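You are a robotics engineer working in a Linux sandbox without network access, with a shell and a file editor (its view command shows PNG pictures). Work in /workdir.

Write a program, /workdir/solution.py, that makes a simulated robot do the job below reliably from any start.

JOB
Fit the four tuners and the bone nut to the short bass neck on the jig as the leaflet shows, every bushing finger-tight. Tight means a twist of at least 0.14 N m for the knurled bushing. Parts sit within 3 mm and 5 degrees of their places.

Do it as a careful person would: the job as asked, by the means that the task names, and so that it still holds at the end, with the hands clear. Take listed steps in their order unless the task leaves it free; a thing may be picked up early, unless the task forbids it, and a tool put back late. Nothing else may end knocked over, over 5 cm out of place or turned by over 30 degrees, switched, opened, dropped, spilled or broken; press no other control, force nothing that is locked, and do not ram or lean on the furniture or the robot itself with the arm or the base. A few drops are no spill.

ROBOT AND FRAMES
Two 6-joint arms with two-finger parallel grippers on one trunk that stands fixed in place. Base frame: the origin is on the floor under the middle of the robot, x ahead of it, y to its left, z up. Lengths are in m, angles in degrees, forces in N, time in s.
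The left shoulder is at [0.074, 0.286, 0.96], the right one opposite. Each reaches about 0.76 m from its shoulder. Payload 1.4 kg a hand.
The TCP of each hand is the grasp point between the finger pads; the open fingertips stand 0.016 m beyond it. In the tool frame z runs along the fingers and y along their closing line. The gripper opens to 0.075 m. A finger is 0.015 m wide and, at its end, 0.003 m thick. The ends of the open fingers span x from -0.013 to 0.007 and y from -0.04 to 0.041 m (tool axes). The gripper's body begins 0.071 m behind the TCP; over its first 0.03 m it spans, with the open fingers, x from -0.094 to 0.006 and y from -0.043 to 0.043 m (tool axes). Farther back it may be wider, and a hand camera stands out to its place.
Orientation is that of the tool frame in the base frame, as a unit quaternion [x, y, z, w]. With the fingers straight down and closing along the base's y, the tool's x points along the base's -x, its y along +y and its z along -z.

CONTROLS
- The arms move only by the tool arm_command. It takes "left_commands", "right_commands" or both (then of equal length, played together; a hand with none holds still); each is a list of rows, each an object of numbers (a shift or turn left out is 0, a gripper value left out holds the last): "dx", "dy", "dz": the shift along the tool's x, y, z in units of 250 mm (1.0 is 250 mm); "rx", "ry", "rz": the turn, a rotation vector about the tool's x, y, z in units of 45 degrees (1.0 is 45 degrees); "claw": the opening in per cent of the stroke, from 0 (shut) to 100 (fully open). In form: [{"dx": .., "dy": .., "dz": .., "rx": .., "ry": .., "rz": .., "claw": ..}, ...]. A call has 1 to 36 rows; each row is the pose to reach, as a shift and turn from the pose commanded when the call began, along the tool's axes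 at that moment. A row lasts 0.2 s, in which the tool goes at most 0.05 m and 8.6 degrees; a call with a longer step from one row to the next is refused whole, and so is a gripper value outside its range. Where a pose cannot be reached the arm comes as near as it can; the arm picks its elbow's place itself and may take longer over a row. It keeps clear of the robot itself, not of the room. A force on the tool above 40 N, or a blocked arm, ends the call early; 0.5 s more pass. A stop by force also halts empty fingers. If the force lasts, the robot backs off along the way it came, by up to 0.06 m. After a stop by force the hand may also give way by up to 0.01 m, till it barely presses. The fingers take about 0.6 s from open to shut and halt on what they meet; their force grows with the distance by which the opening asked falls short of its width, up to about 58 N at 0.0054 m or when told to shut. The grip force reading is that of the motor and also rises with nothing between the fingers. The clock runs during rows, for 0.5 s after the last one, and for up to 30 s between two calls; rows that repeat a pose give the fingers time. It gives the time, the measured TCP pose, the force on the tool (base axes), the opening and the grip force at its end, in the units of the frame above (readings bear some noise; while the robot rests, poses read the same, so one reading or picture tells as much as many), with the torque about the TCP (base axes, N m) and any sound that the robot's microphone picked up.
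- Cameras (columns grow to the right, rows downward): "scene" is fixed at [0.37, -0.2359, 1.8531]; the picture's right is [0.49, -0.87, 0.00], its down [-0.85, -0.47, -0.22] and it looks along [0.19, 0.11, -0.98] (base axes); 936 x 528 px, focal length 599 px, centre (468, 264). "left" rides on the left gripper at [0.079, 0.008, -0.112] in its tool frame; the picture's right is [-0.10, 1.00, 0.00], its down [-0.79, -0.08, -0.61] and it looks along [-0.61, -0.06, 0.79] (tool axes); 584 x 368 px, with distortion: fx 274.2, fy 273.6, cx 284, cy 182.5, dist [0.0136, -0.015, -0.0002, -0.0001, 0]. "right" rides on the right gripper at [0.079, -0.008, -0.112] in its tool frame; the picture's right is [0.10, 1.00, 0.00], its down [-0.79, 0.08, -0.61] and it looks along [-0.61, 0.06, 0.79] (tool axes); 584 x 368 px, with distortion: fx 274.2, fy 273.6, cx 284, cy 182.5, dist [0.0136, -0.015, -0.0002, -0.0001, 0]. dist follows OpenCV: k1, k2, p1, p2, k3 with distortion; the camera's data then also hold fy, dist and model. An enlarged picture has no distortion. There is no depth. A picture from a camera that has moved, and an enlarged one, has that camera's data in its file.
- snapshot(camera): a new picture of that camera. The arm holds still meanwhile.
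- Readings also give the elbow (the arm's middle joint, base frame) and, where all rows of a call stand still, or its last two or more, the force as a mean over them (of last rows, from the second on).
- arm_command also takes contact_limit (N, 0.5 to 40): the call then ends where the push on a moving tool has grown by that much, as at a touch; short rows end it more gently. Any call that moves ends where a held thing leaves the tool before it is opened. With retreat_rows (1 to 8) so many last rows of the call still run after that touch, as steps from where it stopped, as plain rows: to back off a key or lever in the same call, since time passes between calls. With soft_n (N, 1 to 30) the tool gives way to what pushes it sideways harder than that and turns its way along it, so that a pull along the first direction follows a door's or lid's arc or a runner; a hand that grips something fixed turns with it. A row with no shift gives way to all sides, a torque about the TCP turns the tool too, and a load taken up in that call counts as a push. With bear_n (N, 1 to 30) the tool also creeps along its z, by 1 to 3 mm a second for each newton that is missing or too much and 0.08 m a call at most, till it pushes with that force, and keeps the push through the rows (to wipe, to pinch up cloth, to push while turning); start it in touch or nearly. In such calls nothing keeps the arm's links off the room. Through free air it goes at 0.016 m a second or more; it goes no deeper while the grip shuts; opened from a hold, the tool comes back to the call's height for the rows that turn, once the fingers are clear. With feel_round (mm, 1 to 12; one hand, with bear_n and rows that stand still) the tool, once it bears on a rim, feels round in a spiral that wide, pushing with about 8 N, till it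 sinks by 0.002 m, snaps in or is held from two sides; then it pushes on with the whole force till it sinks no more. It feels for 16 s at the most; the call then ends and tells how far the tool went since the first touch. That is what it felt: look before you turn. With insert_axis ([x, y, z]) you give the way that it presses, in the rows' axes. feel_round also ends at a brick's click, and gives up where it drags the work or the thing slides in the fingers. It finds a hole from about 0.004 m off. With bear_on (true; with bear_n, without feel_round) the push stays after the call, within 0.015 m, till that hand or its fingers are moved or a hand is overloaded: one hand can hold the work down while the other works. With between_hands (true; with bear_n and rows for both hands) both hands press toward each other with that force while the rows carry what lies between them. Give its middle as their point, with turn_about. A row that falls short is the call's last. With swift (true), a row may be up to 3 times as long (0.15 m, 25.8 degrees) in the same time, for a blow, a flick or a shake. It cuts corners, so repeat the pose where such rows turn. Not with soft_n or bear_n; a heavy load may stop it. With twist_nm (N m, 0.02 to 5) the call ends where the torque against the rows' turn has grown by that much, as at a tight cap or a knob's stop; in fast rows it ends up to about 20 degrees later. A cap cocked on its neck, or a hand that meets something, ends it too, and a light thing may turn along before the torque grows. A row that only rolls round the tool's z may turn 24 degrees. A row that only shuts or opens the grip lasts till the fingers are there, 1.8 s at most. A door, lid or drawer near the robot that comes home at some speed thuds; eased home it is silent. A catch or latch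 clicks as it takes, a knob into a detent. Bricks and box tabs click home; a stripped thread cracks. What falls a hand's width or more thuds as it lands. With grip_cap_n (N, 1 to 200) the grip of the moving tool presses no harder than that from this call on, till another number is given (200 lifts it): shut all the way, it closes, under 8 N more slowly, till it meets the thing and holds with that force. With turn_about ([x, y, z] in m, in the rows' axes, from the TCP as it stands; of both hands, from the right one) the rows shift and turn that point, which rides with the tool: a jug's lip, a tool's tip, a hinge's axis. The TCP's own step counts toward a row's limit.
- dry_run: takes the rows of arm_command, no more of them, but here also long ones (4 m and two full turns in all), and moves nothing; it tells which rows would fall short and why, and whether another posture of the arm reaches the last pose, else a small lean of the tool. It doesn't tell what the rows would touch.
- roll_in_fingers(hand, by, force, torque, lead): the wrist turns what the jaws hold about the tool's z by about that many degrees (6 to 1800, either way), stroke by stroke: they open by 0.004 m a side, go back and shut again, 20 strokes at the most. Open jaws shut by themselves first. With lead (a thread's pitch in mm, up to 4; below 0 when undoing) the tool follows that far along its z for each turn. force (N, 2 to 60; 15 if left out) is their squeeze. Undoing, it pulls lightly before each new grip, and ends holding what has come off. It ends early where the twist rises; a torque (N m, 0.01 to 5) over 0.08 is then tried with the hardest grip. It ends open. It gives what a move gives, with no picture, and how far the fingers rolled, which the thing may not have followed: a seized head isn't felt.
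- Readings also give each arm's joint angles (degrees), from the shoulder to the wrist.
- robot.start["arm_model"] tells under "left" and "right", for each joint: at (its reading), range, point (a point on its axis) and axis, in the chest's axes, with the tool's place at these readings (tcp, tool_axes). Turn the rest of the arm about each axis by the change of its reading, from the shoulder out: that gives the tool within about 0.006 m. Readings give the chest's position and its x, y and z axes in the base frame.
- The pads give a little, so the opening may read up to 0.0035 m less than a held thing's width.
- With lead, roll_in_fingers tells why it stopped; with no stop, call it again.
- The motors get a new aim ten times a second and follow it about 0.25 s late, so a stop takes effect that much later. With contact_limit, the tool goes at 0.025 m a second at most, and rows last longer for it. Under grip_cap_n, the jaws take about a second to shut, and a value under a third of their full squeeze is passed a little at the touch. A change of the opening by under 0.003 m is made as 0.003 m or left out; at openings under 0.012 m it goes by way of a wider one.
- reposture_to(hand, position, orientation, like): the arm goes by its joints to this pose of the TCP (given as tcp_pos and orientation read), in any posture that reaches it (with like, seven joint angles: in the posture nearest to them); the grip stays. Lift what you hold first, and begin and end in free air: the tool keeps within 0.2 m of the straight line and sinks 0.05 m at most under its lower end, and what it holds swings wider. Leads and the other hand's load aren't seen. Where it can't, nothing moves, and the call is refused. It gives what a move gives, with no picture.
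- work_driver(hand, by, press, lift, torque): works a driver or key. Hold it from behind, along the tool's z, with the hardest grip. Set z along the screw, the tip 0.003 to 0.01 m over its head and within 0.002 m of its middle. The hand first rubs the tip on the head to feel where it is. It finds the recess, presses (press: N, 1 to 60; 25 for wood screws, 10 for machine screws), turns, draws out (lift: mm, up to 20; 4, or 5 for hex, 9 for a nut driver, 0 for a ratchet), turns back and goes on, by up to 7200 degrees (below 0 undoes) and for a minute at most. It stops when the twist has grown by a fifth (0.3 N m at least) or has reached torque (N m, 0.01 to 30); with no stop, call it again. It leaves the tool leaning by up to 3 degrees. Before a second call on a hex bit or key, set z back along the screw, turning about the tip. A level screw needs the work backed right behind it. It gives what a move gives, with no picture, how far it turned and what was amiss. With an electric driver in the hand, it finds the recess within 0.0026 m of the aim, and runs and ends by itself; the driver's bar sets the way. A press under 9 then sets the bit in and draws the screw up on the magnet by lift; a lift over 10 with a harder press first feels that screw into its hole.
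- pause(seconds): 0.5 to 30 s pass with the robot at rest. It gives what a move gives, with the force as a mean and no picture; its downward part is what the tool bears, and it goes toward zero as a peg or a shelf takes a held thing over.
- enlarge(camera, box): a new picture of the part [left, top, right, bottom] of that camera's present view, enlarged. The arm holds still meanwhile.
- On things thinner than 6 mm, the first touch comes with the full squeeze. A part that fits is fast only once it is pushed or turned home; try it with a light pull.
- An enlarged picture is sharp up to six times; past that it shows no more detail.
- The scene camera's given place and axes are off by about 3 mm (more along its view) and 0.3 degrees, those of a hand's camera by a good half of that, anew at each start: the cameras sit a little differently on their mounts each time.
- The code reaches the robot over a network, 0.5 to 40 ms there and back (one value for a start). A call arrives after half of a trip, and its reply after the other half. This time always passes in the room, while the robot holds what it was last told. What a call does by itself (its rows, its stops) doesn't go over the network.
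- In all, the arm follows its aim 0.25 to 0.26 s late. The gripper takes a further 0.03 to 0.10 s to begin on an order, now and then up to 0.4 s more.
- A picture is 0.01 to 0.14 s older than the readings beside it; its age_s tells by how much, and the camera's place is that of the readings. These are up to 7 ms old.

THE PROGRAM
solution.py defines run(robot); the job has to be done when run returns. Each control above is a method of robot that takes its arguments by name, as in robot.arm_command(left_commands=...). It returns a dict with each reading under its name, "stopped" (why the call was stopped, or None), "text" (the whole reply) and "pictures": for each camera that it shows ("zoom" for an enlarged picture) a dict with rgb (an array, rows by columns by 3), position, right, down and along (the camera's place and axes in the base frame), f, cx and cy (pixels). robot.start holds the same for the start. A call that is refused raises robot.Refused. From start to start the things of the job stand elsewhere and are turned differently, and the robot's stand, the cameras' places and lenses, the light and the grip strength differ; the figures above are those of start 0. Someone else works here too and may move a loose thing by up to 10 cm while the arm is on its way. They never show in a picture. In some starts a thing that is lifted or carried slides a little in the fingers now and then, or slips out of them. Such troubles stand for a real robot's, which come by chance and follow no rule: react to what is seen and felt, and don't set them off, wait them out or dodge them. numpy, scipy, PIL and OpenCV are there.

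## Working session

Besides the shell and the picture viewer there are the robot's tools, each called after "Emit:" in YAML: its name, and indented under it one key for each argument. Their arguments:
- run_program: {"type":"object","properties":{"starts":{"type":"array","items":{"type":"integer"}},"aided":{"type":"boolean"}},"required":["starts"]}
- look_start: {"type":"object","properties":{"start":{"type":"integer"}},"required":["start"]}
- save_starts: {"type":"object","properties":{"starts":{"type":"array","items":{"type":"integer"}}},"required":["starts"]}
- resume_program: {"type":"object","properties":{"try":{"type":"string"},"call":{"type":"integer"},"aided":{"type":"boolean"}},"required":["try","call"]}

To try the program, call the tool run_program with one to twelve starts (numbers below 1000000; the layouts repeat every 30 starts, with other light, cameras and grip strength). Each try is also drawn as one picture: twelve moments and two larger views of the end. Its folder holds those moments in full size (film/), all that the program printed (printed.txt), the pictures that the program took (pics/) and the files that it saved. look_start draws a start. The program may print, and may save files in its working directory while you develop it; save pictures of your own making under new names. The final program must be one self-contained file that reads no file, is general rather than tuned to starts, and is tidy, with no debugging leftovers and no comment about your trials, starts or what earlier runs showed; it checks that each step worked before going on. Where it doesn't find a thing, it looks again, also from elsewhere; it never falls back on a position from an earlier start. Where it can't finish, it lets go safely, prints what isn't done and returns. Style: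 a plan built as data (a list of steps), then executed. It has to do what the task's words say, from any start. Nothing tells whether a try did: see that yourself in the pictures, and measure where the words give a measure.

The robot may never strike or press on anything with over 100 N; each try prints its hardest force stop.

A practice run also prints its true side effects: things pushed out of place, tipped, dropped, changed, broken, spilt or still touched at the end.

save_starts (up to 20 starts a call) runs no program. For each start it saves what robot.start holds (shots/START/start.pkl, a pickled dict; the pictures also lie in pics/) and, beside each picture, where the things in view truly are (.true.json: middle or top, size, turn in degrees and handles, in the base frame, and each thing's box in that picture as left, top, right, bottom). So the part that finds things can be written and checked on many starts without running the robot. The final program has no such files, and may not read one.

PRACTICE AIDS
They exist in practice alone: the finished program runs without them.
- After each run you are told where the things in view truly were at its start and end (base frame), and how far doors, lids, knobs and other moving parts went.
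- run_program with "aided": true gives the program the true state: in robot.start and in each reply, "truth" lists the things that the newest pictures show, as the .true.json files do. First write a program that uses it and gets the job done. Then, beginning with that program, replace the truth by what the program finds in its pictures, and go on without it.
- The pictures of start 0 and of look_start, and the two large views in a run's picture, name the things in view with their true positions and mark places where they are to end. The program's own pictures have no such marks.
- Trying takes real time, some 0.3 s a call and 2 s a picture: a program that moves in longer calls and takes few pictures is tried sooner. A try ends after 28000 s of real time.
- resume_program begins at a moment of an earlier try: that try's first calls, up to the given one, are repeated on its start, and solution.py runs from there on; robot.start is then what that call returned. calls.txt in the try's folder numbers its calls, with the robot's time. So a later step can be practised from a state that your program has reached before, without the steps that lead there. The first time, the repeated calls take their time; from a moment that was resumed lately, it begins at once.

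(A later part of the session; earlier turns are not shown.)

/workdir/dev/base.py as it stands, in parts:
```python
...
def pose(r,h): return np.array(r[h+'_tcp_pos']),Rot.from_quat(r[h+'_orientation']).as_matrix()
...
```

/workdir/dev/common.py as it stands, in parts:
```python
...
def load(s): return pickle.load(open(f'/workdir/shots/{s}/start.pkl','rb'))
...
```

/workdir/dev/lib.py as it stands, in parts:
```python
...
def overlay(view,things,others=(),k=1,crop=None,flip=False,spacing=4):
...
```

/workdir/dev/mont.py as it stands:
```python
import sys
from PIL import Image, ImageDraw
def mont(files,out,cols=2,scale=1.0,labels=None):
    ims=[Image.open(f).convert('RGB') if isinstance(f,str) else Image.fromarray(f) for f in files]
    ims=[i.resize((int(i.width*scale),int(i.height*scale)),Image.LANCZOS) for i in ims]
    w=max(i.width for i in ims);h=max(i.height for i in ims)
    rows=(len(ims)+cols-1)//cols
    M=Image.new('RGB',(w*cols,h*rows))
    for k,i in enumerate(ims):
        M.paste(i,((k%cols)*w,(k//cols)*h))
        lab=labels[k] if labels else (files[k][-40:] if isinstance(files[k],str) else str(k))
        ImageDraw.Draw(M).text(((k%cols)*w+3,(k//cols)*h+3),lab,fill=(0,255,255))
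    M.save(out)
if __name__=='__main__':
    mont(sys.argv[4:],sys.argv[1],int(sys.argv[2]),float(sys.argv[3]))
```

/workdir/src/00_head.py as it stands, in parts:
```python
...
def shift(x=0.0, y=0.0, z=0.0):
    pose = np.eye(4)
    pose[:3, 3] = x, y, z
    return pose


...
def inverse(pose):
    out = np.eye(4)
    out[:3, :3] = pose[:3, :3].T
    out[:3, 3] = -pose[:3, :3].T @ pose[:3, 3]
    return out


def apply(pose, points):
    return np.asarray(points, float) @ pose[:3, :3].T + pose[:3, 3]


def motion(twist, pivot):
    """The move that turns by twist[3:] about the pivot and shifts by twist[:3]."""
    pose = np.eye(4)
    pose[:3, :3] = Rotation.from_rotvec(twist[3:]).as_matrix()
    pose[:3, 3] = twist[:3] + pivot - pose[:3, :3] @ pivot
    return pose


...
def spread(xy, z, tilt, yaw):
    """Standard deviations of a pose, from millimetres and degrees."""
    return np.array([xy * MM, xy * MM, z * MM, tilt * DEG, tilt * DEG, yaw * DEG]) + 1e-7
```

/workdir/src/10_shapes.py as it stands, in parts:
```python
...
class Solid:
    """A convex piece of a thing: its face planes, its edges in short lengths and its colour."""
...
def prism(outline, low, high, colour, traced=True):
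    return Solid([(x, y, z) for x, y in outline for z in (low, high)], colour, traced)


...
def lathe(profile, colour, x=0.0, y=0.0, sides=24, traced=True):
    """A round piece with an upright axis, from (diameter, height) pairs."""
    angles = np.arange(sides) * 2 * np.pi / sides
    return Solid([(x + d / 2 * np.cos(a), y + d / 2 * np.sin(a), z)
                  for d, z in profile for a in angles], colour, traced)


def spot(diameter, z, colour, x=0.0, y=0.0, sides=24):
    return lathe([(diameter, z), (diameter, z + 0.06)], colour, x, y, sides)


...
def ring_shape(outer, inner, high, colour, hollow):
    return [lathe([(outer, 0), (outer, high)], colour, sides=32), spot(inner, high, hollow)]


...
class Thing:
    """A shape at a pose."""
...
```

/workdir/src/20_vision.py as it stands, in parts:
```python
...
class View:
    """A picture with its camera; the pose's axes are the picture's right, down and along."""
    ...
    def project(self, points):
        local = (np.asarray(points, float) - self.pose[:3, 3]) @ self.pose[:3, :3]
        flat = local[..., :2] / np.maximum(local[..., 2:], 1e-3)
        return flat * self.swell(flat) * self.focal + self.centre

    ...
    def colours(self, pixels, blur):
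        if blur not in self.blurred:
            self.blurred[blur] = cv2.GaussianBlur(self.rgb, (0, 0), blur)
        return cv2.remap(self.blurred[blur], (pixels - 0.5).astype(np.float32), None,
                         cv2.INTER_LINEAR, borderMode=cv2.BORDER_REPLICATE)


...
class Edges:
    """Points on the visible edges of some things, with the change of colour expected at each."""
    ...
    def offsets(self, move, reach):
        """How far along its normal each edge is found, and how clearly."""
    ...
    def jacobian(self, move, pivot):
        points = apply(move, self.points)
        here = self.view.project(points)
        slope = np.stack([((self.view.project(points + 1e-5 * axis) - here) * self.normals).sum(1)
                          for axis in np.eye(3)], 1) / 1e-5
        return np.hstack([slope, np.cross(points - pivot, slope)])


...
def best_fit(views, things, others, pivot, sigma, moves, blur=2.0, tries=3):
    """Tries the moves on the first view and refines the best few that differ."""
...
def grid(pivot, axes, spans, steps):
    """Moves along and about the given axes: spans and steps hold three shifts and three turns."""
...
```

View /tmp/m1.png

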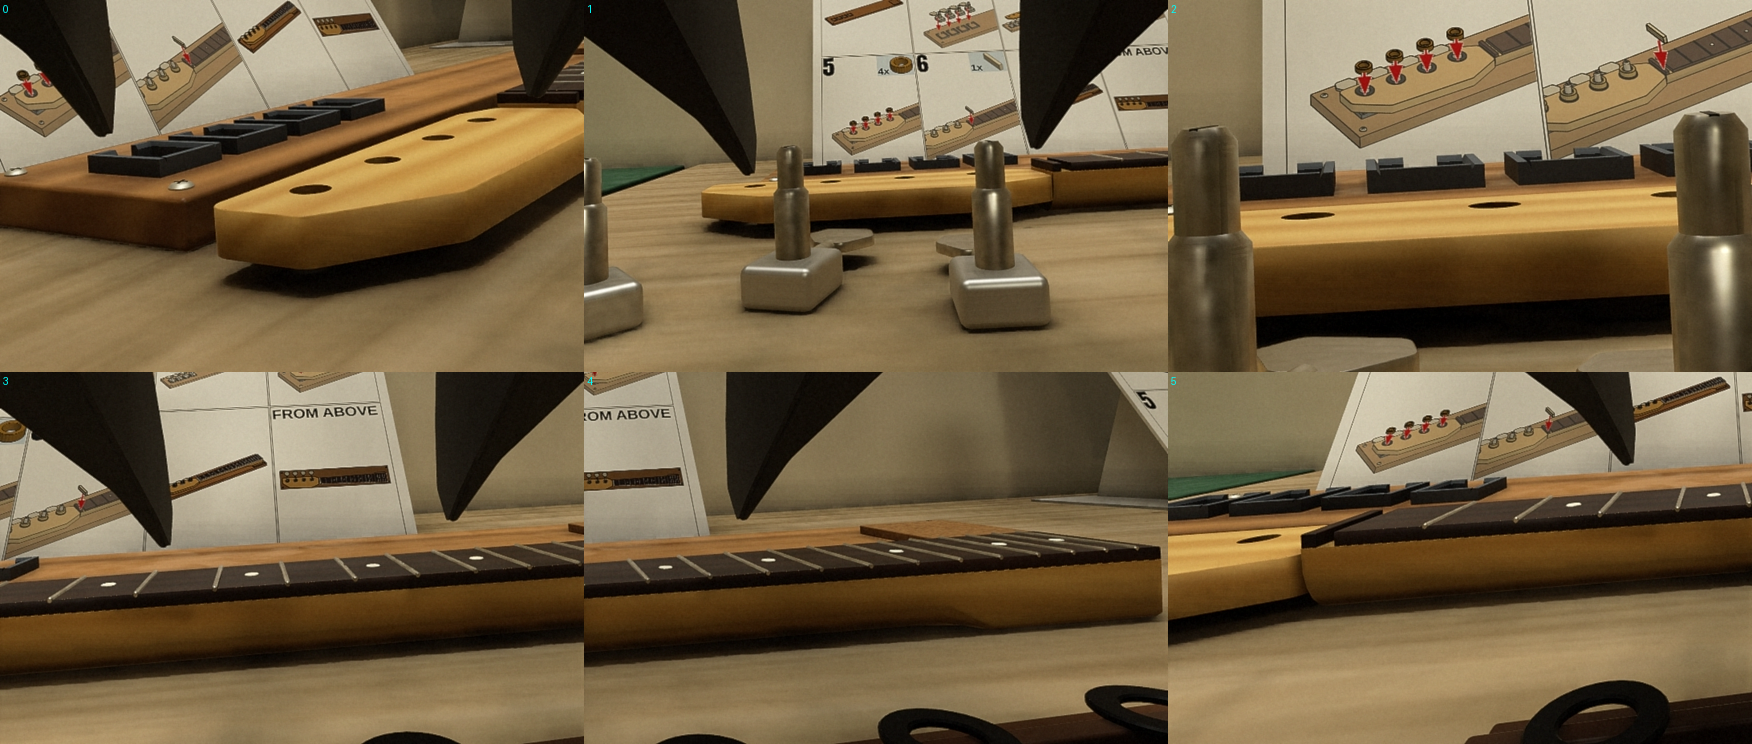

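```bash
cd /workdir/dev && cat > t3.py <<'E'
from lib import *
from scipy.signal import find_peaks
for s in (9,14,3):
    LOG,QL=pickle.load(open(f'../runs/007_start{s}/log.pkl','rb'))
    W=[Thing(*t) for t in pickle.load(open(f'/tmp/world{s}.pkl','rb'))]
    N=[t for t in W if t.kind=='neck'][0]
    V=[View(p) for n,c,p,r in LOG if n=='neck']
    ys=np.arange(-170,-565,-0.1)
    for x,z in ((-3,29.5),(-13,29)):
        P=apply(N.pose,np.stack([np.full_like(ys,x),ys,np.full_like(ys,z)],1)*MM)
        val=np.zeros(len(ys));best=np.full(len(ys),1e9)
        for v in V:
            px=v.project(P);d=np.abs((px-v.size/2)/v.size).max(1);c=v.colours(px[None],1.0)[0][:,2]
            m=d<best;val[m]=c[m];best[m]=d[m]
        pk,pr=find_peaks(val,prominence=60,width=(3,25) if x==-3 else (35,90))
        print(s,x,np.round(ys[0]-0.05*(pr['left_ips']+pr['right_ips']),1),np.round(pr['widths'].mean()*.1,1))
    # holes
    out=[]
    for i in range(4):
        c=apply(N.pose,np.array([0,-45*i,HEAD_FACE])*MM)
        v=min(V,key=lambda v:np.abs((v.project(c)-v.size/2)/v.size).max())
        X,Y=np.meshgrid(np.arange(-12,12,.1),np.arange(-12,12,.1))
        im=v.colours(v.project(apply(N.pose,np.stack([X,Y-45*i,X*0+HEAD_FACE],-1)*MM)),0.7)[...,0]
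        m=im<0.75*np.percentile(im,80)
        out.append((X[m].mean(),Y[m].mean(),2*np.sqrt(m.sum()*.01/np.pi)))
    print(np.array(out).ravel())
E
python t3.py
```

```text
9 -3 [-213.2 -244.1 -273.3 -300.9 -326.9 -351.5 -374.7 -396.6 -417.3 -436.8 -455.3 -472.7 -489.1 -504.6 -519.2 -533.1 -546.1] 1.1
9 -13 [-259.  -314.3 -363.5 -407.3 -464.3 -512.2 -539.9] 5.5
[-0.25 -0.54 13.03 -0.3  -0.57 13.05 -0.37 -0.63 13.07 -0.46 -0.7  13.06]
14 -3 [-211.5 -242.5 -271.7 -299.3 -325.4 -350.  -373.3 -395.1 -415.8 -435.4 -453.8 -471.2 -487.6 -503.2 -517.8 -531.6 -544.7] 1.5
14 -13 [-257.4 -312.7 -361.9 -405.8 -462.8 -510.8 -538.4] 5.6
[-0.12  0.1  13.01 -0.15 -0.   13.04 -0.22 -0.09 13.08 -0.28 -0.21 13.07]
3 -3 [-374.8 -396.7 -417.3 -436.8 -455.2 -472.6 -489.  -504.4 -519.1 -532.8 -545.9] 1.2
3 -13 [-259.1 -314.3 -363.4 -407.3 -464.2 -512.1 -539.7] 5.5
[-0.12 -0.48 13.02 -0.17 -0.5  13.04 -0.23 -0.52 13.08 -0.34 -0.54 13.06]
```

```bash
cd /workdir/dev && cat > t4.py <<'E'
from lib import *
LOG,QL=pickle.load(open('../runs/007_start14/log.pkl','rb'))
ims=[]
for n,c,p,r in LOG:
    if n.startswith('fing') and c=='left':
        im=(255*(p['rgb']/255.)**0.6).astype(np.uint8)
        ims.append(np.ascontiguousarray(im[::-1,::-1]));print(n,r[c+'_grip_width'],p['f'],p['cx'],p['cy'])
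mont(ims[0::2]+ims[1::2],'/tmp/m1.png',3,1.0)
LOG,QL=pickle.load(open('../runs/006_start14/log.pkl','rb'))
D={n:p for n,c,p,r in LOG}
mont([np.ascontiguousarray((255*(D[n]['rgb']/255.)**0.6).astype(np.uint8)[::-1,::-1]) for n in('b1','b1z','b2','b3')],'/tmp/m2.png',2,1.0)
E
python t4.py
```

```text
fing0 0.0 274.2 284.0 182.5
fingz0 0.0 826.3 291.9 220.7
fing40 0.03 274.2 284.0 182.5
fingz40 0.03 826.3 291.9 220.7
fing100 0.075 274.2 284.0 182.5
fingz100 0.075 826.3 291.9 220.7
```

View /tmp/m1.png

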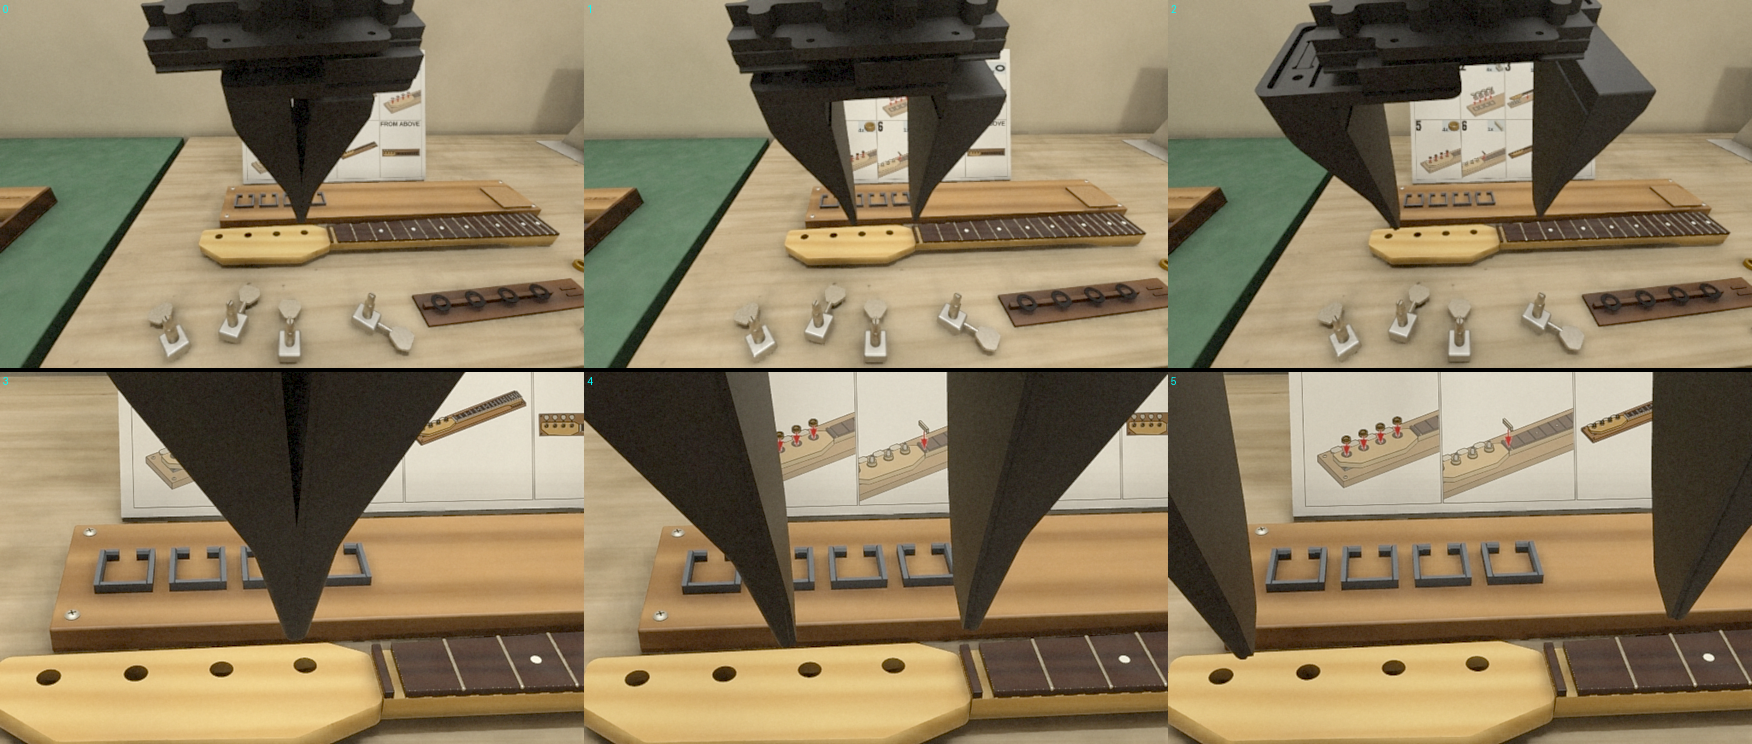

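View /tmp/m2.png

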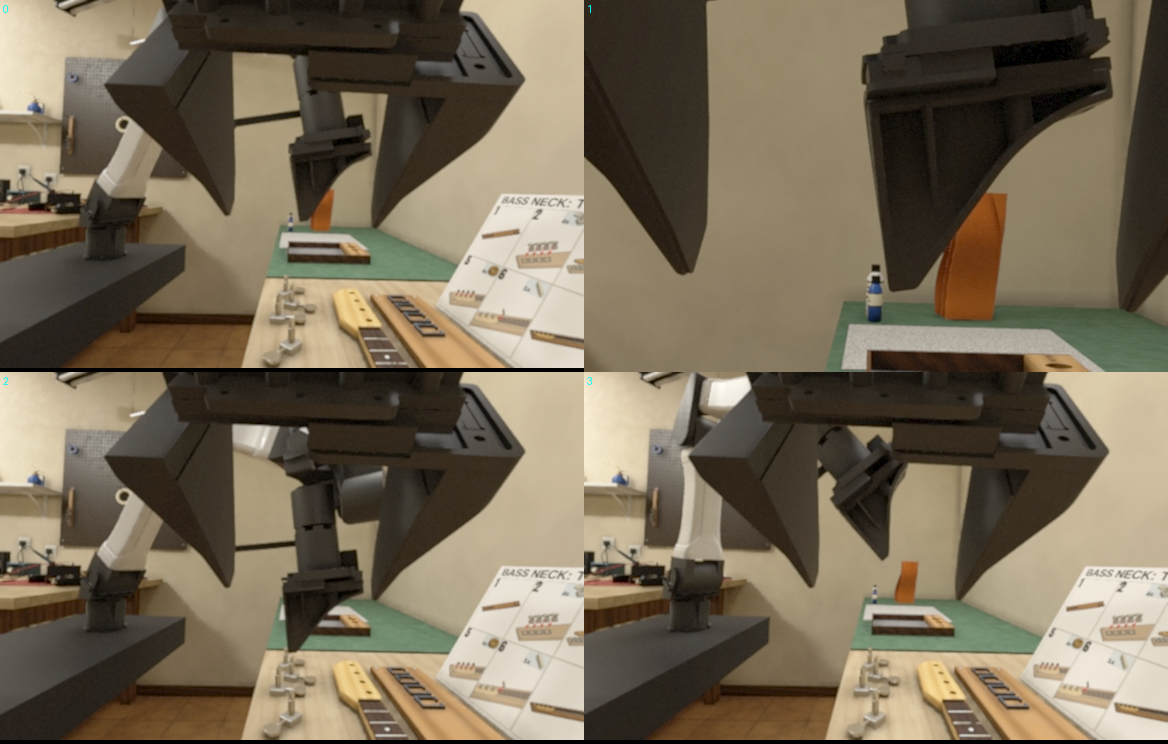

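```bash
cd /workdir/dev && cat > pshape.py <<'E'
from lib import *
_init=Solid.__init__
def _i(s,corners,colour,traced=True):
    s.raw=np.asarray(corners,float)*MM
    if not FAST[0]: _init(s,corners,colour,traced)
FAST=[False];Solid.__init__=_i
P0=dict(
 bx0=-51.5,bx1=63,by0=39.3,by1=-569,board=18,cx0=-46.5,cx1=23.5,cy0=-491,cy1=-550,cork=6,
 sx0=-40,sx1=51.5,sy0=28,sy1=-561,sd=8,ox=19.6,ix=16,oy=17.3,iy=13.8,gap=5.6,rim=25,tx=17.3,ty=15.1,
 h0x=17.3,h0y=25.5,h1x=-16.1,h1y=27,h2x=-45.9,h2y=-11.1,h3x=-52.5,h3y=-127.9,h4x=-31.5,h4y=-172.2,h5x=6.5,h6x=17.8,h6y=-149.8,
 hb=6,hf=20,fb=29,fb0=24,ax=-13,nf=-183.4,r0=-173,r1=-177.3,rt=29,end=-556,w0=19,w1=28.25,hole=13.05,f0=-179.6,fl=584.2,
 kx0=30,ky0=6.5,kx1=44,ky1=14.5,kx2=55.5,ky2=8.3,kz0=4.5,kz1=7.5,ca=14.7,cb=13,case=12,pd=12,sh=37,pd2=9,pd3=6.5,top=52,ch=2,
 ra=22,ry0=25,ry1=-225,rh=7,wd=24,wi=13.4,bd=21,bi=13,bh=9,nl=19,nw=2.5,nh=11,
 fx0=-7,fx1=6,ft=2,fz=16,gx0=-22,gx1=6,gt=11,gz=-8,mx0=-52,mx1=6,mt=36,mz=-45)
def shapes(P,kinds):
    class p: pass
    p.__dict__;p=type('p',(),P)
    S={}
    hw=lambda y:p.w0+(p.w1-p.w0)*(y+183)/(-556+183)
    if 'jig' in kinds:
        s=[box((p.bx0,p.bx1),(p.by0,p.by1),(0,p.board),CHERRY),box((p.cx0,p.cx1),(p.cy0,p.cy1),(p.board,p.board+p.cork),CORK)]
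        for x,y in itertools.product((p.sx0,p.sx1),(p.sy0,p.sy1)): s.append(lathe([(p.sd,p.board),(p.sd-3,p.board+1.5)],STEEL,x,y,12))
        for y in -45*np.arange(4):
            hi=(p.board,p.rim)
            s.append(box((-p.ox,-p.ix),(y-p.oy,y+p.oy),hi,SLATE))
            for sd in(-1,1):
                s.append(box((-p.ox,p.ox),(y+sd*p.iy,y+sd*p.oy),hi,SLATE))
                s.append(box((p.ix,p.ox),(y+sd*p.gap,y+sd*p.oy),hi,SLATE))
        S['jig']=s
    if 'neck' in kinds:
        strip=lambda a,b:[(p.ax+sd*hw(y),y) for y in(a,b) for sd in(-1,1)]
        head=[(p.h0x,p.h0y),(p.h1x,p.h1y),(p.h2x,p.h2y),(p.h3x,p.h3y),(p.h4x,p.h4y),(p.h5x,p.h4y),(p.h6x,p.h6y)]
        back=[(p.ax+hw(y)*np.cos(a),y,p.fb0-22*np.sin(a)) for y in(-172.5,-470.) for a in np.linspace(0,np.pi,9)]
        s=[prism(head,p.hb,p.hf,MAPLE),prism(strip(p.nf,p.end),p.fb0,p.fb,ROSEWOOD),prism(strip(p.r0,p.r1),p.fb0,p.rt,ROSEWOOD),Solid(back,MAPLE,False),prism(strip(-470,p.end),0,p.fb0,MAPLE,False)]
        s+=[spot(p.hole,p.hf,SHADOW,0,-45*i) for i in range(4)]
        fr=p.f0-p.fl*(1-0.5**(np.arange(18)/12))
        s+=[prism(strip(y+.7,y-.7),p.fb,p.fb+.5,BONE) for y in fr[1:]]
        s+=[spot(5.5,p.fb,BONE,p.ax,(fr[i]+fr[i-1])/2,12) for i in(3,5,7,9,12,15,17)]
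        S['neck']=s
    if 'tuner' in kinds:
        key=[(p.kx0,-p.ky0),(p.kx0,p.ky0),(p.kx1,p.ky1),(p.kx2,p.ky2),(p.kx2,-p.ky2),(p.kx1,-p.ky1)]
        case=[(sx*(p.ca-a),sy*(p.cb-b)) for sx in(-1,1) for sy in(-1,1) for a,b in((0,1.5),(1.5,0))]
        S['tuner']=[prism(case,0,p.case,STEEL),prism(key,p.kz0,p.kz1,STEEL),box((p.ca,p.kx0),(-2.2,2.2),(4.5,7.5),STEEL,False),
          lathe([(p.pd,p.case),(p.pd,p.sh-1.5),(p.pd2,p.sh)],MIRROR),lathe([(p.pd2,p.sh),(p.pd2,p.top-p.ch),(p.pd3,p.top)],MIRROR)]
    S['rest']=[box((-p.ra,p.ra),(p.ry0,p.ry1),(0,p.rh),WALNUT),box((-2.5,2.5),(20,-164),(p.rh,15),WALNUT,False)]
    S['washer']=ring_shape(p.wd,p.wi,2,BLACK,WALNUT);S['bushing']=ring_shape(p.bd,p.bi,p.bh,BRASS,(90,62,20))
    S['nut']=[box((-p.nl,p.nl),(-p.nw,p.nw),(0,p.nh),BONE)]
    for sd,nm in((1,'fl'),(-1,'fr')):
        sec=lambda x0,x1,t,z:[(x,sd*y,z) for x in(x0,x1) for y in(0,t)]
        a,b,c=sec(p.fx0,p.fx1,p.ft,p.fz),sec(p.gx0,p.gx1,p.gt,p.gz),sec(p.mx0,p.mx1,p.mt,p.mz)
        S[nm]=[Solid(a+b,BLACK),Solid(b+c,BLACK)]
    return S
KINDS=('jig','neck','tuner')
def derivs(P,free):
    FAST[0]=True
    A=shapes(P,KINDS);D={k:[np.zeros((len(free),)+s.raw.shape) for s in v] for k,v in A.items()}
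    for i,n in enumerate(free):
        B=shapes(dict(P,**{n:P[n]+1}),KINDS)
        for k in A:
            for j,(a,b) in enumerate(zip(A[k],B[k])): D[k][j][i]=b.raw-a.raw
    FAST[0]=False
    return D
def locate(thing,pts):
    "solid, corner pair and share for points on edges"
    loc=apply(inverse(thing.pose),pts);best=np.full(len(loc),1e9);out=np.zeros((len(loc),4))
    for j,s in enumerate(thing.solids):
        m=np.where(((loc>s.raw.min(0)-1e-5)&(loc<s.raw.max(0)+1e-5)).all(1))[0]
        if not len(m) or not s.traced: continue
        ia,ib=np.triu_indices(len(s.raw),1);a=s.raw[ia];d=s.raw[ib]-a
        t=(((loc[m,None]-a)*d).sum(2)/((d*d).sum(1)+1e-18)).clip(0,1)
        e=np.linalg.norm(a+t[...,None]*d-loc[m,None],axis=2)+1e-6*np.linalg.norm(d,axis=1)
        k=e.argmin(1);ee=e.min(1);b=ee<best[m]
        best[m[b]]=ee[b];out[m[b]]=np.c_[np.full(len(m),j),ia[k],ib[k],t[np.arange(len(m)),k]][b]
    return out
E
cat > t5.py <<'E'
# finger model + mount
from pshape import *
def rpose(r,h):
    T=np.eye(4);T[:3,:3]=Rotation.from_quat(r[h+'_orientation']).as_matrix();T[:3,3]=r[h+'_tcp_pos'];return T
P=dict(P0);S=shapes(P,KINDS)
LOG,QL=pickle.load(open('../runs/007_start14/log.pkl','rb'))
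ims=[]
for n,c,p,r in LOG:
    if n in('fing100','fingz100','fingz40'):
        v=View(p);T=rpose(r,c);v.pose=inverse(T)@v.pose;w=r[c+'_grip_width']
        if n=='fing100': print(c,v.pose)
        im=(255*(p['rgb']/255.)**0.6).astype(np.uint8).copy()
        for nm,sd in(('fl',1),('fr',-1)):
            for s in S[nm]:
                for a,b in v.project(s.ends+[0,sd*w/2,0]): cv2.line(im,tuple(int(x) for x in a),tuple(int(x) for x in b),(0,255,0))
        ims.append(np.ascontiguousarray(im[::-1,::-1]))
mont(ims,'/tmp/m1.png',3,1.0)
E
python t5.py
```

```text
left [[-0.1  -0.79 -0.61  0.08]
 [ 1.   -0.08 -0.06  0.01]
 [ 0.   -0.61  0.79 -0.11]
 [ 0.    0.    0.    1.  ]]
right [[ 0.1  -0.79 -0.61  0.08]
 [ 1.    0.08  0.06 -0.01]
 [-0.   -0.61  0.79 -0.11]
 [ 0.    0.    0.    1.  ]]
```

View /tmp/m1.png

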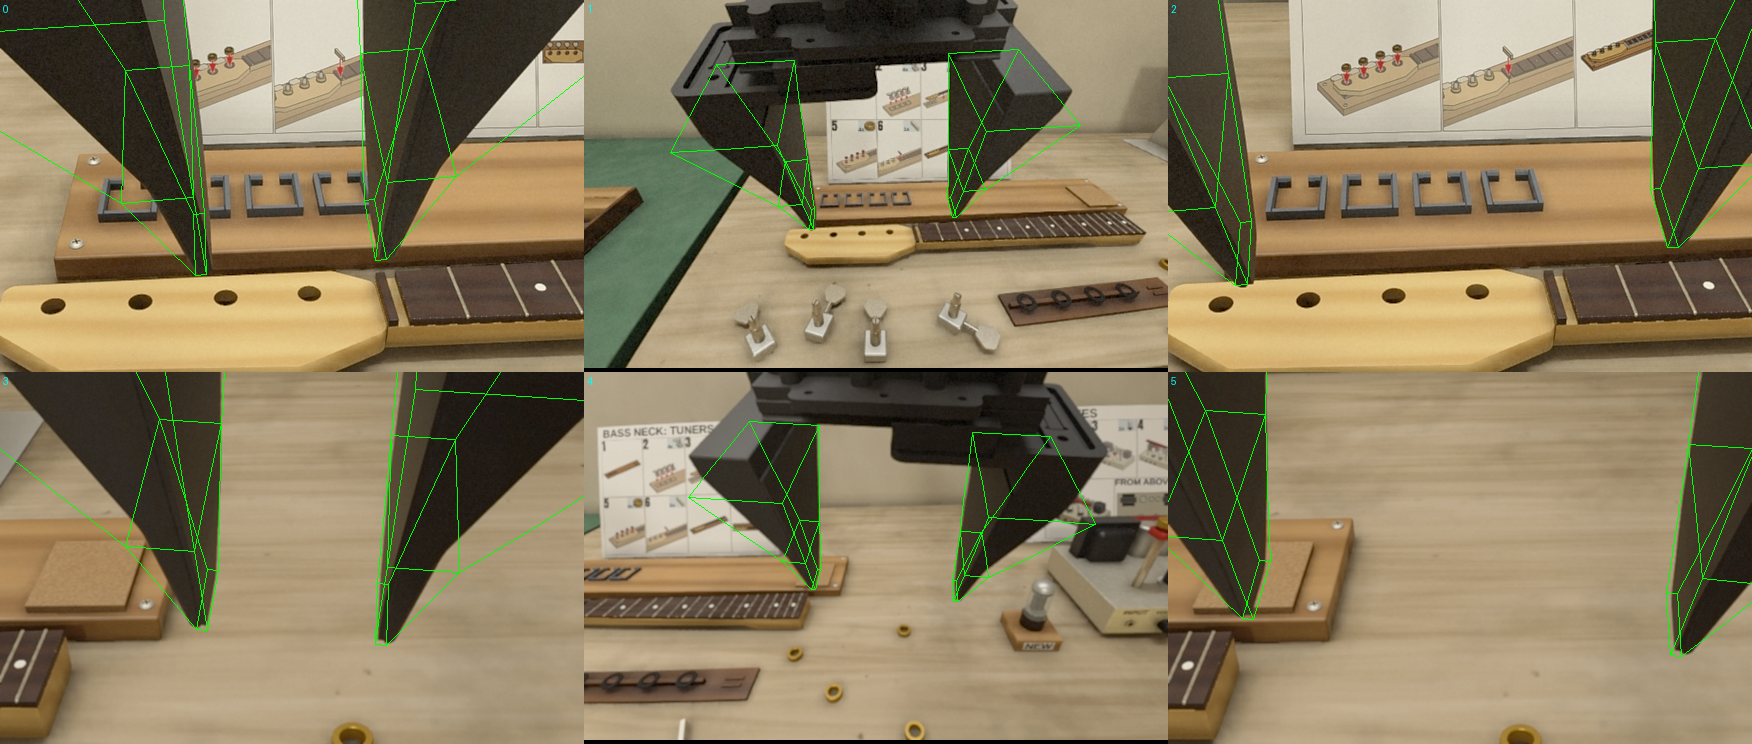

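```bash
cd /workdir/dev && sed -i 's/gt=11,gz=-8,mx0=-52,mx1=6,mt=36,mz=-45/gt=7,gz=-8,mx0=-55,mx1=6,mt=26,mz=-55/' pshape.py && cat >> pshape.py <<'E'
def rpose(r,h):
    T=np.eye(4);T[:3,:3]=Rotation.from_quat(r[h+'_orientation']).as_matrix();T[:3,3]=r[h+'_tcp_pos'];return T
BODY=[box((-94,6),(-48,48),(-100,-56),BLACK,False)]
def fingers(S,T,w): return [Thing('fl',T@shift(0,w/2),S['fl']),Thing('fr',T@shift(0,-w/2),S['fr']),Thing('body',T,BODY)]
E
cat > t6.py <<'E'
from pshape import *
P=dict(P0);S=shapes(P,KINDS)
s=int(sys.argv[1])
LOG,QL=pickle.load(open(f'../runs/007_start{s}/log.pkl','rb'))
W=[Thing(k,T,S[k]) for k,T in pickle.load(open(f'/tmp/world{s}.pkl','rb'))]
L=[(n,c,p,r) for n,c,p,r in LOG if n in('cal','calb','fing100')]
if s==14:
    L+=[x for x in pickle.load(open('../runs/006_start14/log.pkl','rb'))[0] if x[0] in('a0','a1','a2')]
out=[];ims=[]
for n,c,p,r in L:
    v=View(p);T=rpose(r,c);eye=v.pose[:3,3];t0=time.time()
    O=fingers(S,T,r[c+'_grip_width'])+[BENCHT]
    f=best_fit([v],W,O,eye,spread(12,12,4,4),grid(eye,v.pose[:3,:3],np.array([0,0,0,7.2,7.2,4.5])*DEG,np.array([1,1,1,.6,.6,1.5])*DEG),2.5,4)
    M=inverse(f.move);v.pose=M@v.pose;T2=M@T
    O=fingers(S,T2,r[c+'_grip_width'])+[BENCHT]
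    f=Fit([v],W,O,v.pose[:3,3],spread(12,12,4,4),(5,3,2,1.5));M=inverse(f.move)@M;v.pose=inverse(f.move)@v.pose
    print(n,c[0],gap(M@T,T)/np.r_[[MM]*3,[DEG]*3],'%.2f %d %.1fs'%(f.quality,f.count,time.time()-t0))
    out.append((n,c,p,r,M,f.quality));ims.append(overlay(v,W,O,flip=True))
pickle.dump(out,open(f'/tmp/hand{s}.pkl','wb'))
mont(ims[1:10],f'/tmp/m{s}.png',3)
E
(python t6.py 9 > /tmp/o9 &  python t6.py 3 > /tmp/o3; wait; python t6.py 14 >/tmp/o14); cat /tmp/o9
```

```text
fing100 l [-0.91 -6.99 -1.9  -0.1   0.23  2.18] 0.73 1005 0.7s
cal l [-0.9  -4.26 -2.83  0.22  0.25  2.18] 0.75 1398 0.8s
cal l [-1.55 -7.9  -4.47 -1.18 -0.02  1.57] 0.66 760 0.8s
calb l [-1.77 -7.78 -4.09 -1.23 -0.18  1.53] 0.67 757 0.8s
calb l [ 0.89 -1.4  -6.18 -1.58 -0.15  1.35] 0.68 674 0.8s
cal l [-0.69 -7.77 -5.35 -0.93  1.76  1.87] 0.78 780 0.8s
cal l [-1.22 -7.18 -6.51 -0.71  1.91  1.41] 0.66 842 0.7s
calb l [-0.43 -7.27 -5.26 -0.59  1.84  1.33] 0.67 857 0.7s
calb l [-1.64 -4.91 -6.33 -0.8   1.99  1.74] 0.67 860 0.8s
cal l [-0.25 -5.93 -5.56 -1.28 -0.28  1.5 ] 0.72 631 0.6s
cal l [-0.52 -3.8  -3.41 -0.19  0.8   1.96] 0.70 1103 0.9s
calb l [-1.55 -5.53 -3.26 -0.11  0.69  1.72] 0.69 1097 1.0s
calb l [-0.36 -2.61 -4.44  0.04  0.79  2.2 ] 0.70 1117 0.8s
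cal l [-0.48 -9.6  -3.91 -0.8  -0.24  1.7 ] 0.75 551 0.4s
cal l [-0.71 -3.9  -2.01  1.02  0.82  2.29] 0.70 1234 0.7s
calb l [-2.24 -6.45 -2.    0.96  0.88  1.99] 0.70 1213 0.6s
calb l [-1.04 -3.81 -3.4   1.17  0.95  2.14] 0.69 1168 0.6s
cal l [-0.41 -3.75 -5.01  0.75  1.73  2.09] 0.80 1044 0.6s
cal l [ 0.49 -4.22 -4.71 -0.57  0.87  1.42] 0.85 521 0.8s
calb l [-0.66 -5.74 -4.77 -0.48  0.71  1.41] 0.82 621 1.4s
calb l [ 0.76 -3.69 -5.56 -0.62  0.81  1.65] 0.84 622 1.1s
cal l [-1.56 -6.22 -4.87  0.04  1.18  1.93] 0.70 1139 0.6s
cal l [-1.3  -6.59 -3.48 -0.06  1.04  1.86] 0.68 1377 0.8s
calb l [-1.48 -6.55 -3.33 -0.07  1.03  1.88] 0.66 1376 0.8s
calb l [-0.96 -3.93 -4.45  0.17  1.01  2.17] 0.66 1398 0.8s
cal l [-1.91 -7.35 -4.79 -0.5   2.05  1.67] 0.68 1074 0.8s
cal l [-0.01 -5.35 -3.41 -0.42  0.33  1.47] 0.75 1014 0.8s
calb l [ 1.68 -3.31 -3.45 -0.39  0.31  1.86] 0.73 1031 0.8s
calb l [-0.33 -5.89 -3.72 -0.39  0.41  1.35] 0.73 1050 1.0s
cal l [-1.22 -4.96 -4.02  0.6   1.46  1.84] 0.71 1030 0.8s
cal l [ 0.02 -5.06 -2.88  0.07 -0.07  2.19] 0.68 1345 0.9s
calb l [-1.01 -7.3  -2.39  0.06 -0.06  1.86] 0.68 1346 0.9s
calb l [ 0.31 -4.55 -2.83  0.27  0.01  2.3 ] 0.65 1371 0.9s
fing100 r [ 1.16 -6.41 -0.01 -0.8  -0.51 -0.34] 0.78 1110 0.6s
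cal r [ 2.53 -4.27 -1.38 -1.3  -0.53 -0.85] 0.76 930 0.5s
cal r [ 1.75 -2.74  1.07 -0.8  -0.49 -0.37] 0.87 918 0.5s
calb r [ 1.89 -3.03  1.13 -0.79 -0.52 -0.54] 0.87 942 0.5s
calb r [ 1.87 -5.3  -0.32 -0.84 -0.36 -0.54] 0.85 1029 0.6s
cal r [ 4.24 -6.15 -0.82 -0.83 -0.45 -0.81] 0.73 1284 0.8s
cal r [ 1.75 -3.1  -0.27 -0.99 -0.31 -0.06] 0.87 926 0.9s
calb r [ 2.54 -5.09 -0.31 -1.21 -0.39 -0.35] 0.87 983 0.8s
calb r [ 1.49 -3.01 -1.53 -1.04 -0.19 -0.2 ] 0.87 998 0.8s
cal r [ 1.99 -2.91 -0.34 -1.02 -0.22 -0.26] 0.87 1222 0.8s
cal r [ 3.66 -4.63 -1.74 -1.09 -0.76 -0.72] 0.73 957 0.8s
calb r [ 2.62 -2.79 -1.09 -1.04 -0.84 -0.55] 0.73 965 0.8s
calb r [ 3.66 -4.63 -0.98 -0.98 -0.61 -0.63] 0.73 966 0.7s
cal r [ 2.26 -4.4   0.45 -1.23 -0.15 -0.59] 0.82 1305 0.6s
cal r [ 1.02 -1.05 -1.61 -1.22 -0.82 -0.09] 0.81 1057 0.5s
calb r [ 2.38 -3.33 -0.95 -1.17 -0.81 -0.47] 0.82 1085 0.5s
calb r [ 1.48 -1.76 -1.99 -1.48 -0.76 -0.16] 0.82 1100 0.5s
```

```bash
cd /workdir/dev && cat > t7.py <<'E'
from pshape import *
import os
P=dict(P0)
FING='fx0 fx1 ft fz gx0 gx1 gt gz mx0 mx1 mt mz'.split()
free=[k for k in P if k not in FING+['top','fb']]
starts=(9,14,3)
Ws={s:pickle.load(open(f'/tmp/world{s}.pkl','rb')) for s in starts}
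Ws={s:[[k,T] for k,T in W] for s,W in Ws.items()}
views=[];C={}
for s in starts:
    LOG,QL=pickle.load(open(f'../runs/007_start{s}/log.pkl','rb'))
    C[s,'scene']=np.eye(4)
    for n,c,p,r in LOG:
        if n in('neck','jig','bass tuner','bone nut') or (n in('washer','knurled bushing') and len(views)%2): views.append((s,(s,'scene'),p,None,None))
    H=pickle.load(open(f'/tmp/hand{s}.pkl','rb'))
    for i,(n,c,p,r,M,q) in enumerate(H):
        if n=='calb' or q<0.4: continue
        C[s,i]=M;views.append((s,(s,i),p,rpose(r,c),r[c+'_grip_width']))
        if n in('a0','a1','a2'):
            for n2,c2,p2,r2 in pickle.load(open('../runs/006_start14/log.pkl','rb'))[0]:
                if n2[:2]==n and len(n2)==3: views.append((s,(s,i),p2,rpose(r,c),r[c+'_grip_width']));print('side',n2,q)
del LOG,H
for it,reach in enumerate((8,6,5,4,3,2.5,2,2)):
    S=shapes(P,KINDS);D=derivs(P,free)
    idx={};n=len(free)
    for k in C: idx[k]=n;n+=6
    for s in starts:
        for j in range(len(Ws[s])): idx[s,'t',j]=n;n+=3
    A=np.zeros((n,n));b=np.zeros(n);qs=[]
    for s,key,p,T,w in views:
        v=View(p);v.pose=C[key]@v.pose
        W=[Thing(k,X,S[k]) for k,X in Ws[s]]
        O=[BENCHT]+(fingers(S,C[key]@T,w) if T is not None else [])
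        e=Edges(v,W,O)
        if not len(e.points): continue
        rr=reach if v.focal[0]>500 else min(reach,3)
        f,c=e.offsets(np.eye(4),rr);wt=c/(1+(f/(0.6*rr))**2)**2*(1 if v.focal[0]>500 else 0.5)
        qs.append((c*np.exp(-.5*(f/1.2)**2)).mean())
        J=np.zeros((len(f),n));j6=e.jacobian(np.eye(4),v.pose[:3,3]);J[:,idx[key]:idx[key]+6]=-j6
        for j,t in enumerate(W):
            m=np.where(e.thing==j)[0]
            if not len(m): continue
            sl=j6[m,:3];J[m,idx[s,'t',j]:idx[s,'t',j]+3]=np.c_[sl[:,:2],np.cross(e.points[m]-t.place,sl)[:,2]]
            L=locate(t,e.points[m])
            for sj in np.unique(L[:,0]).astype(int):
                mm=L[:,0]==sj;d=D[t.kind][sj];a,bb,tt=L[mm,1].astype(int),L[mm,2].astype(int),L[mm,3]
                dp=d[:,a]*(1-tt)[:,None]+d[:,bb]*tt[:,None]
                J[m[mm],:len(free)]=np.einsum('pik,ik->ip',dp,sl[mm]@t.pose[:3,:3])
        A+=J.T@(J*wt[:,None]);b+=J.T@(wt*f)
    pr=np.zeros(n);pr[:len(free)]=1.0
    for k,i in idx.items():
        if len(k)==3: pr[i:i+3]=1/np.array([.003,.003,.03])**2
        else: pr[i:i+6]=1/np.array([.003]*3+[.01]*3)**2
    x=np.linalg.solve(A+np.diag(pr),b)
    for i,k in enumerate(free): P[k]+=x[i]
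    eye={key:(C[key]@View(p).pose)[:3,3] for s,key,p,T,w in views}
    for k,i in idx.items():
        if len(k)==3:
            X=Ws[k[0]][k[2]];X[1]=motion(np.r_[x[i:i+2],0,0,0,x[i+2]],X[1][:3,3])@X[1]
        else: C[k]=motion(x[i:i+6],eye[k])@C[k]
    print(it,np.mean(qs),np.abs(x[:len(free)]).max(),flush=True)
sd=np.sqrt(np.diag(np.linalg.inv(A+np.diag(pr))))
print(' '.join('%s=%.1f%s'%(k,P[k],'?' if sd[i]>.15 else '') for i,k in enumerate(free)))
pickle.dump((P,Ws,C),open('/tmp/bundle.pkl','wb'))
E
time python t7.py
```

```text
side a0z 0.610399796084474
side a1z 0.5571088450910157
side a1y 0.5571088450910157
side a2z 0.6961911588251273
side a2y 0.6961911588251273
side a2x 0.6961911588251273
0 0.6399478881864953 2.7332232329656874
1 0.7363094119405693 1.7602523222487167
2 0.7548027458328042 1.1928007483960714
3 0.7646452767898493 0.6166988388697293
4 0.7698852701366894 0.5004925028084758
5 0.7737077760933332 0.3159918592539785
6 0.7752181613612471 0.1842916977982902
7 0.7750226319535842 0.1816042302057604
bx0=-52.2 bx1=62.6 by0=40.0 by1=-569.0 board=18.0 cx0=-46.9 cx1=22.9? cy0=-489.8 cy1=-549.4? cork=5.5 sx0=-40.5 sx1=50.7 sy0=28.4 sy1=-560.3 sd=7.5 ox=19.5 ix=16.1 oy=17.4 iy=13.6 gap=5.5 rim=24.9 tx=17.3? ty=15.1? h0x=17.8 h0y=27.9 h1x=-15.9 h1y=27.7 h2x=-45.9 h2y=-9.9 h3x=-52.0 h3y=-124.9 h4x=-31.0 h4y=-171.6 h5x=6.9 h6x=17.8 h6y=-150.0? hb=12.4 hf=22.2 fb0=24.3 ax=-11.9 nf=-182.9 r0=-172.0 r1=-177.0 rt=28.9 end=-554.3 w0=18.9 w1=27.9 hole=12.9 f0=-180.0 fl=582.8 kx0=30.4 ky0=6.0 kx1=44.2 ky1=14.7 kx2=54.9 ky2=9.7 kz0=2.8 kz1=9.6 ca=14.2 cb=11.9 case=12.9 pd=12.0 sh=37.0 pd2=9.0 pd3=6.0 ch=4.9? ra=21.8 ry0=24.4? ry1=-224.3? rh=5.8 wd=24.0 wi=12.7 bd=20.3 bi=13.6 bh=8.9 nl=18.8 nw=2.4 nh=10.2
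real	1m3.754s
user	2m4.554s
sys	0m0.270s
```

```bash
cd /workdir/dev && cat > t8.py <<'E'
from pshape import *
P,Ws,C=pickle.load(open('/tmp/bundle.pkl','rb'));S=shapes(P,KINDS)
def wire(v,W,k=1,flip=True,crop=None):
    im=cv2.resize((255*(v.rgb/255.)**0.8).astype(np.uint8),None,fx=k,fy=k,interpolation=cv2.INTER_CUBIC)
    e=Edges(v,W,[BENCHT],3)
    for p in v.project(e.points): cv2.circle(im,(int(p[0]*k),int(p[1]*k)),1,(0,255,0),-1)
    if crop is not None: im=im[crop[1]*k:crop[3]*k,crop[0]*k:crop[2]*k]
    return np.ascontiguousarray(im[::-1,::-1] if flip else im)
W=[Thing(k,X,S[k]) for k,X in Ws[14]]
H=pickle.load(open('/tmp/hand14.pkl','rb'));L6=pickle.load(open('../runs/006_start14/log.pkl','rb'))[0]
ims=[]
for nm in('a0z','a1z','a1y'):
    i=[i for i,h in enumerate(H) if h[0]==nm[:2]][0]
    v=View([p for n,c,p,r in L6 if n==nm][0]);v.pose=C[14,i]@v.pose
    ims.append(wire(v,W,2,crop=(60,20,500,300)))
LOG,QL=pickle.load(open(f'../runs/007_start14/log.pkl','rb'))
v=View([p for n,c,p,r in LOG if n=='bass tuner'][1]);v.pose=C[14,'scene']@v.pose
ims.append(wire(v,W,2,False,(250,100,690,380)))
mont(ims,'/tmp/m1.png',2)
E
python t8.py
```

```text
(no output)
```

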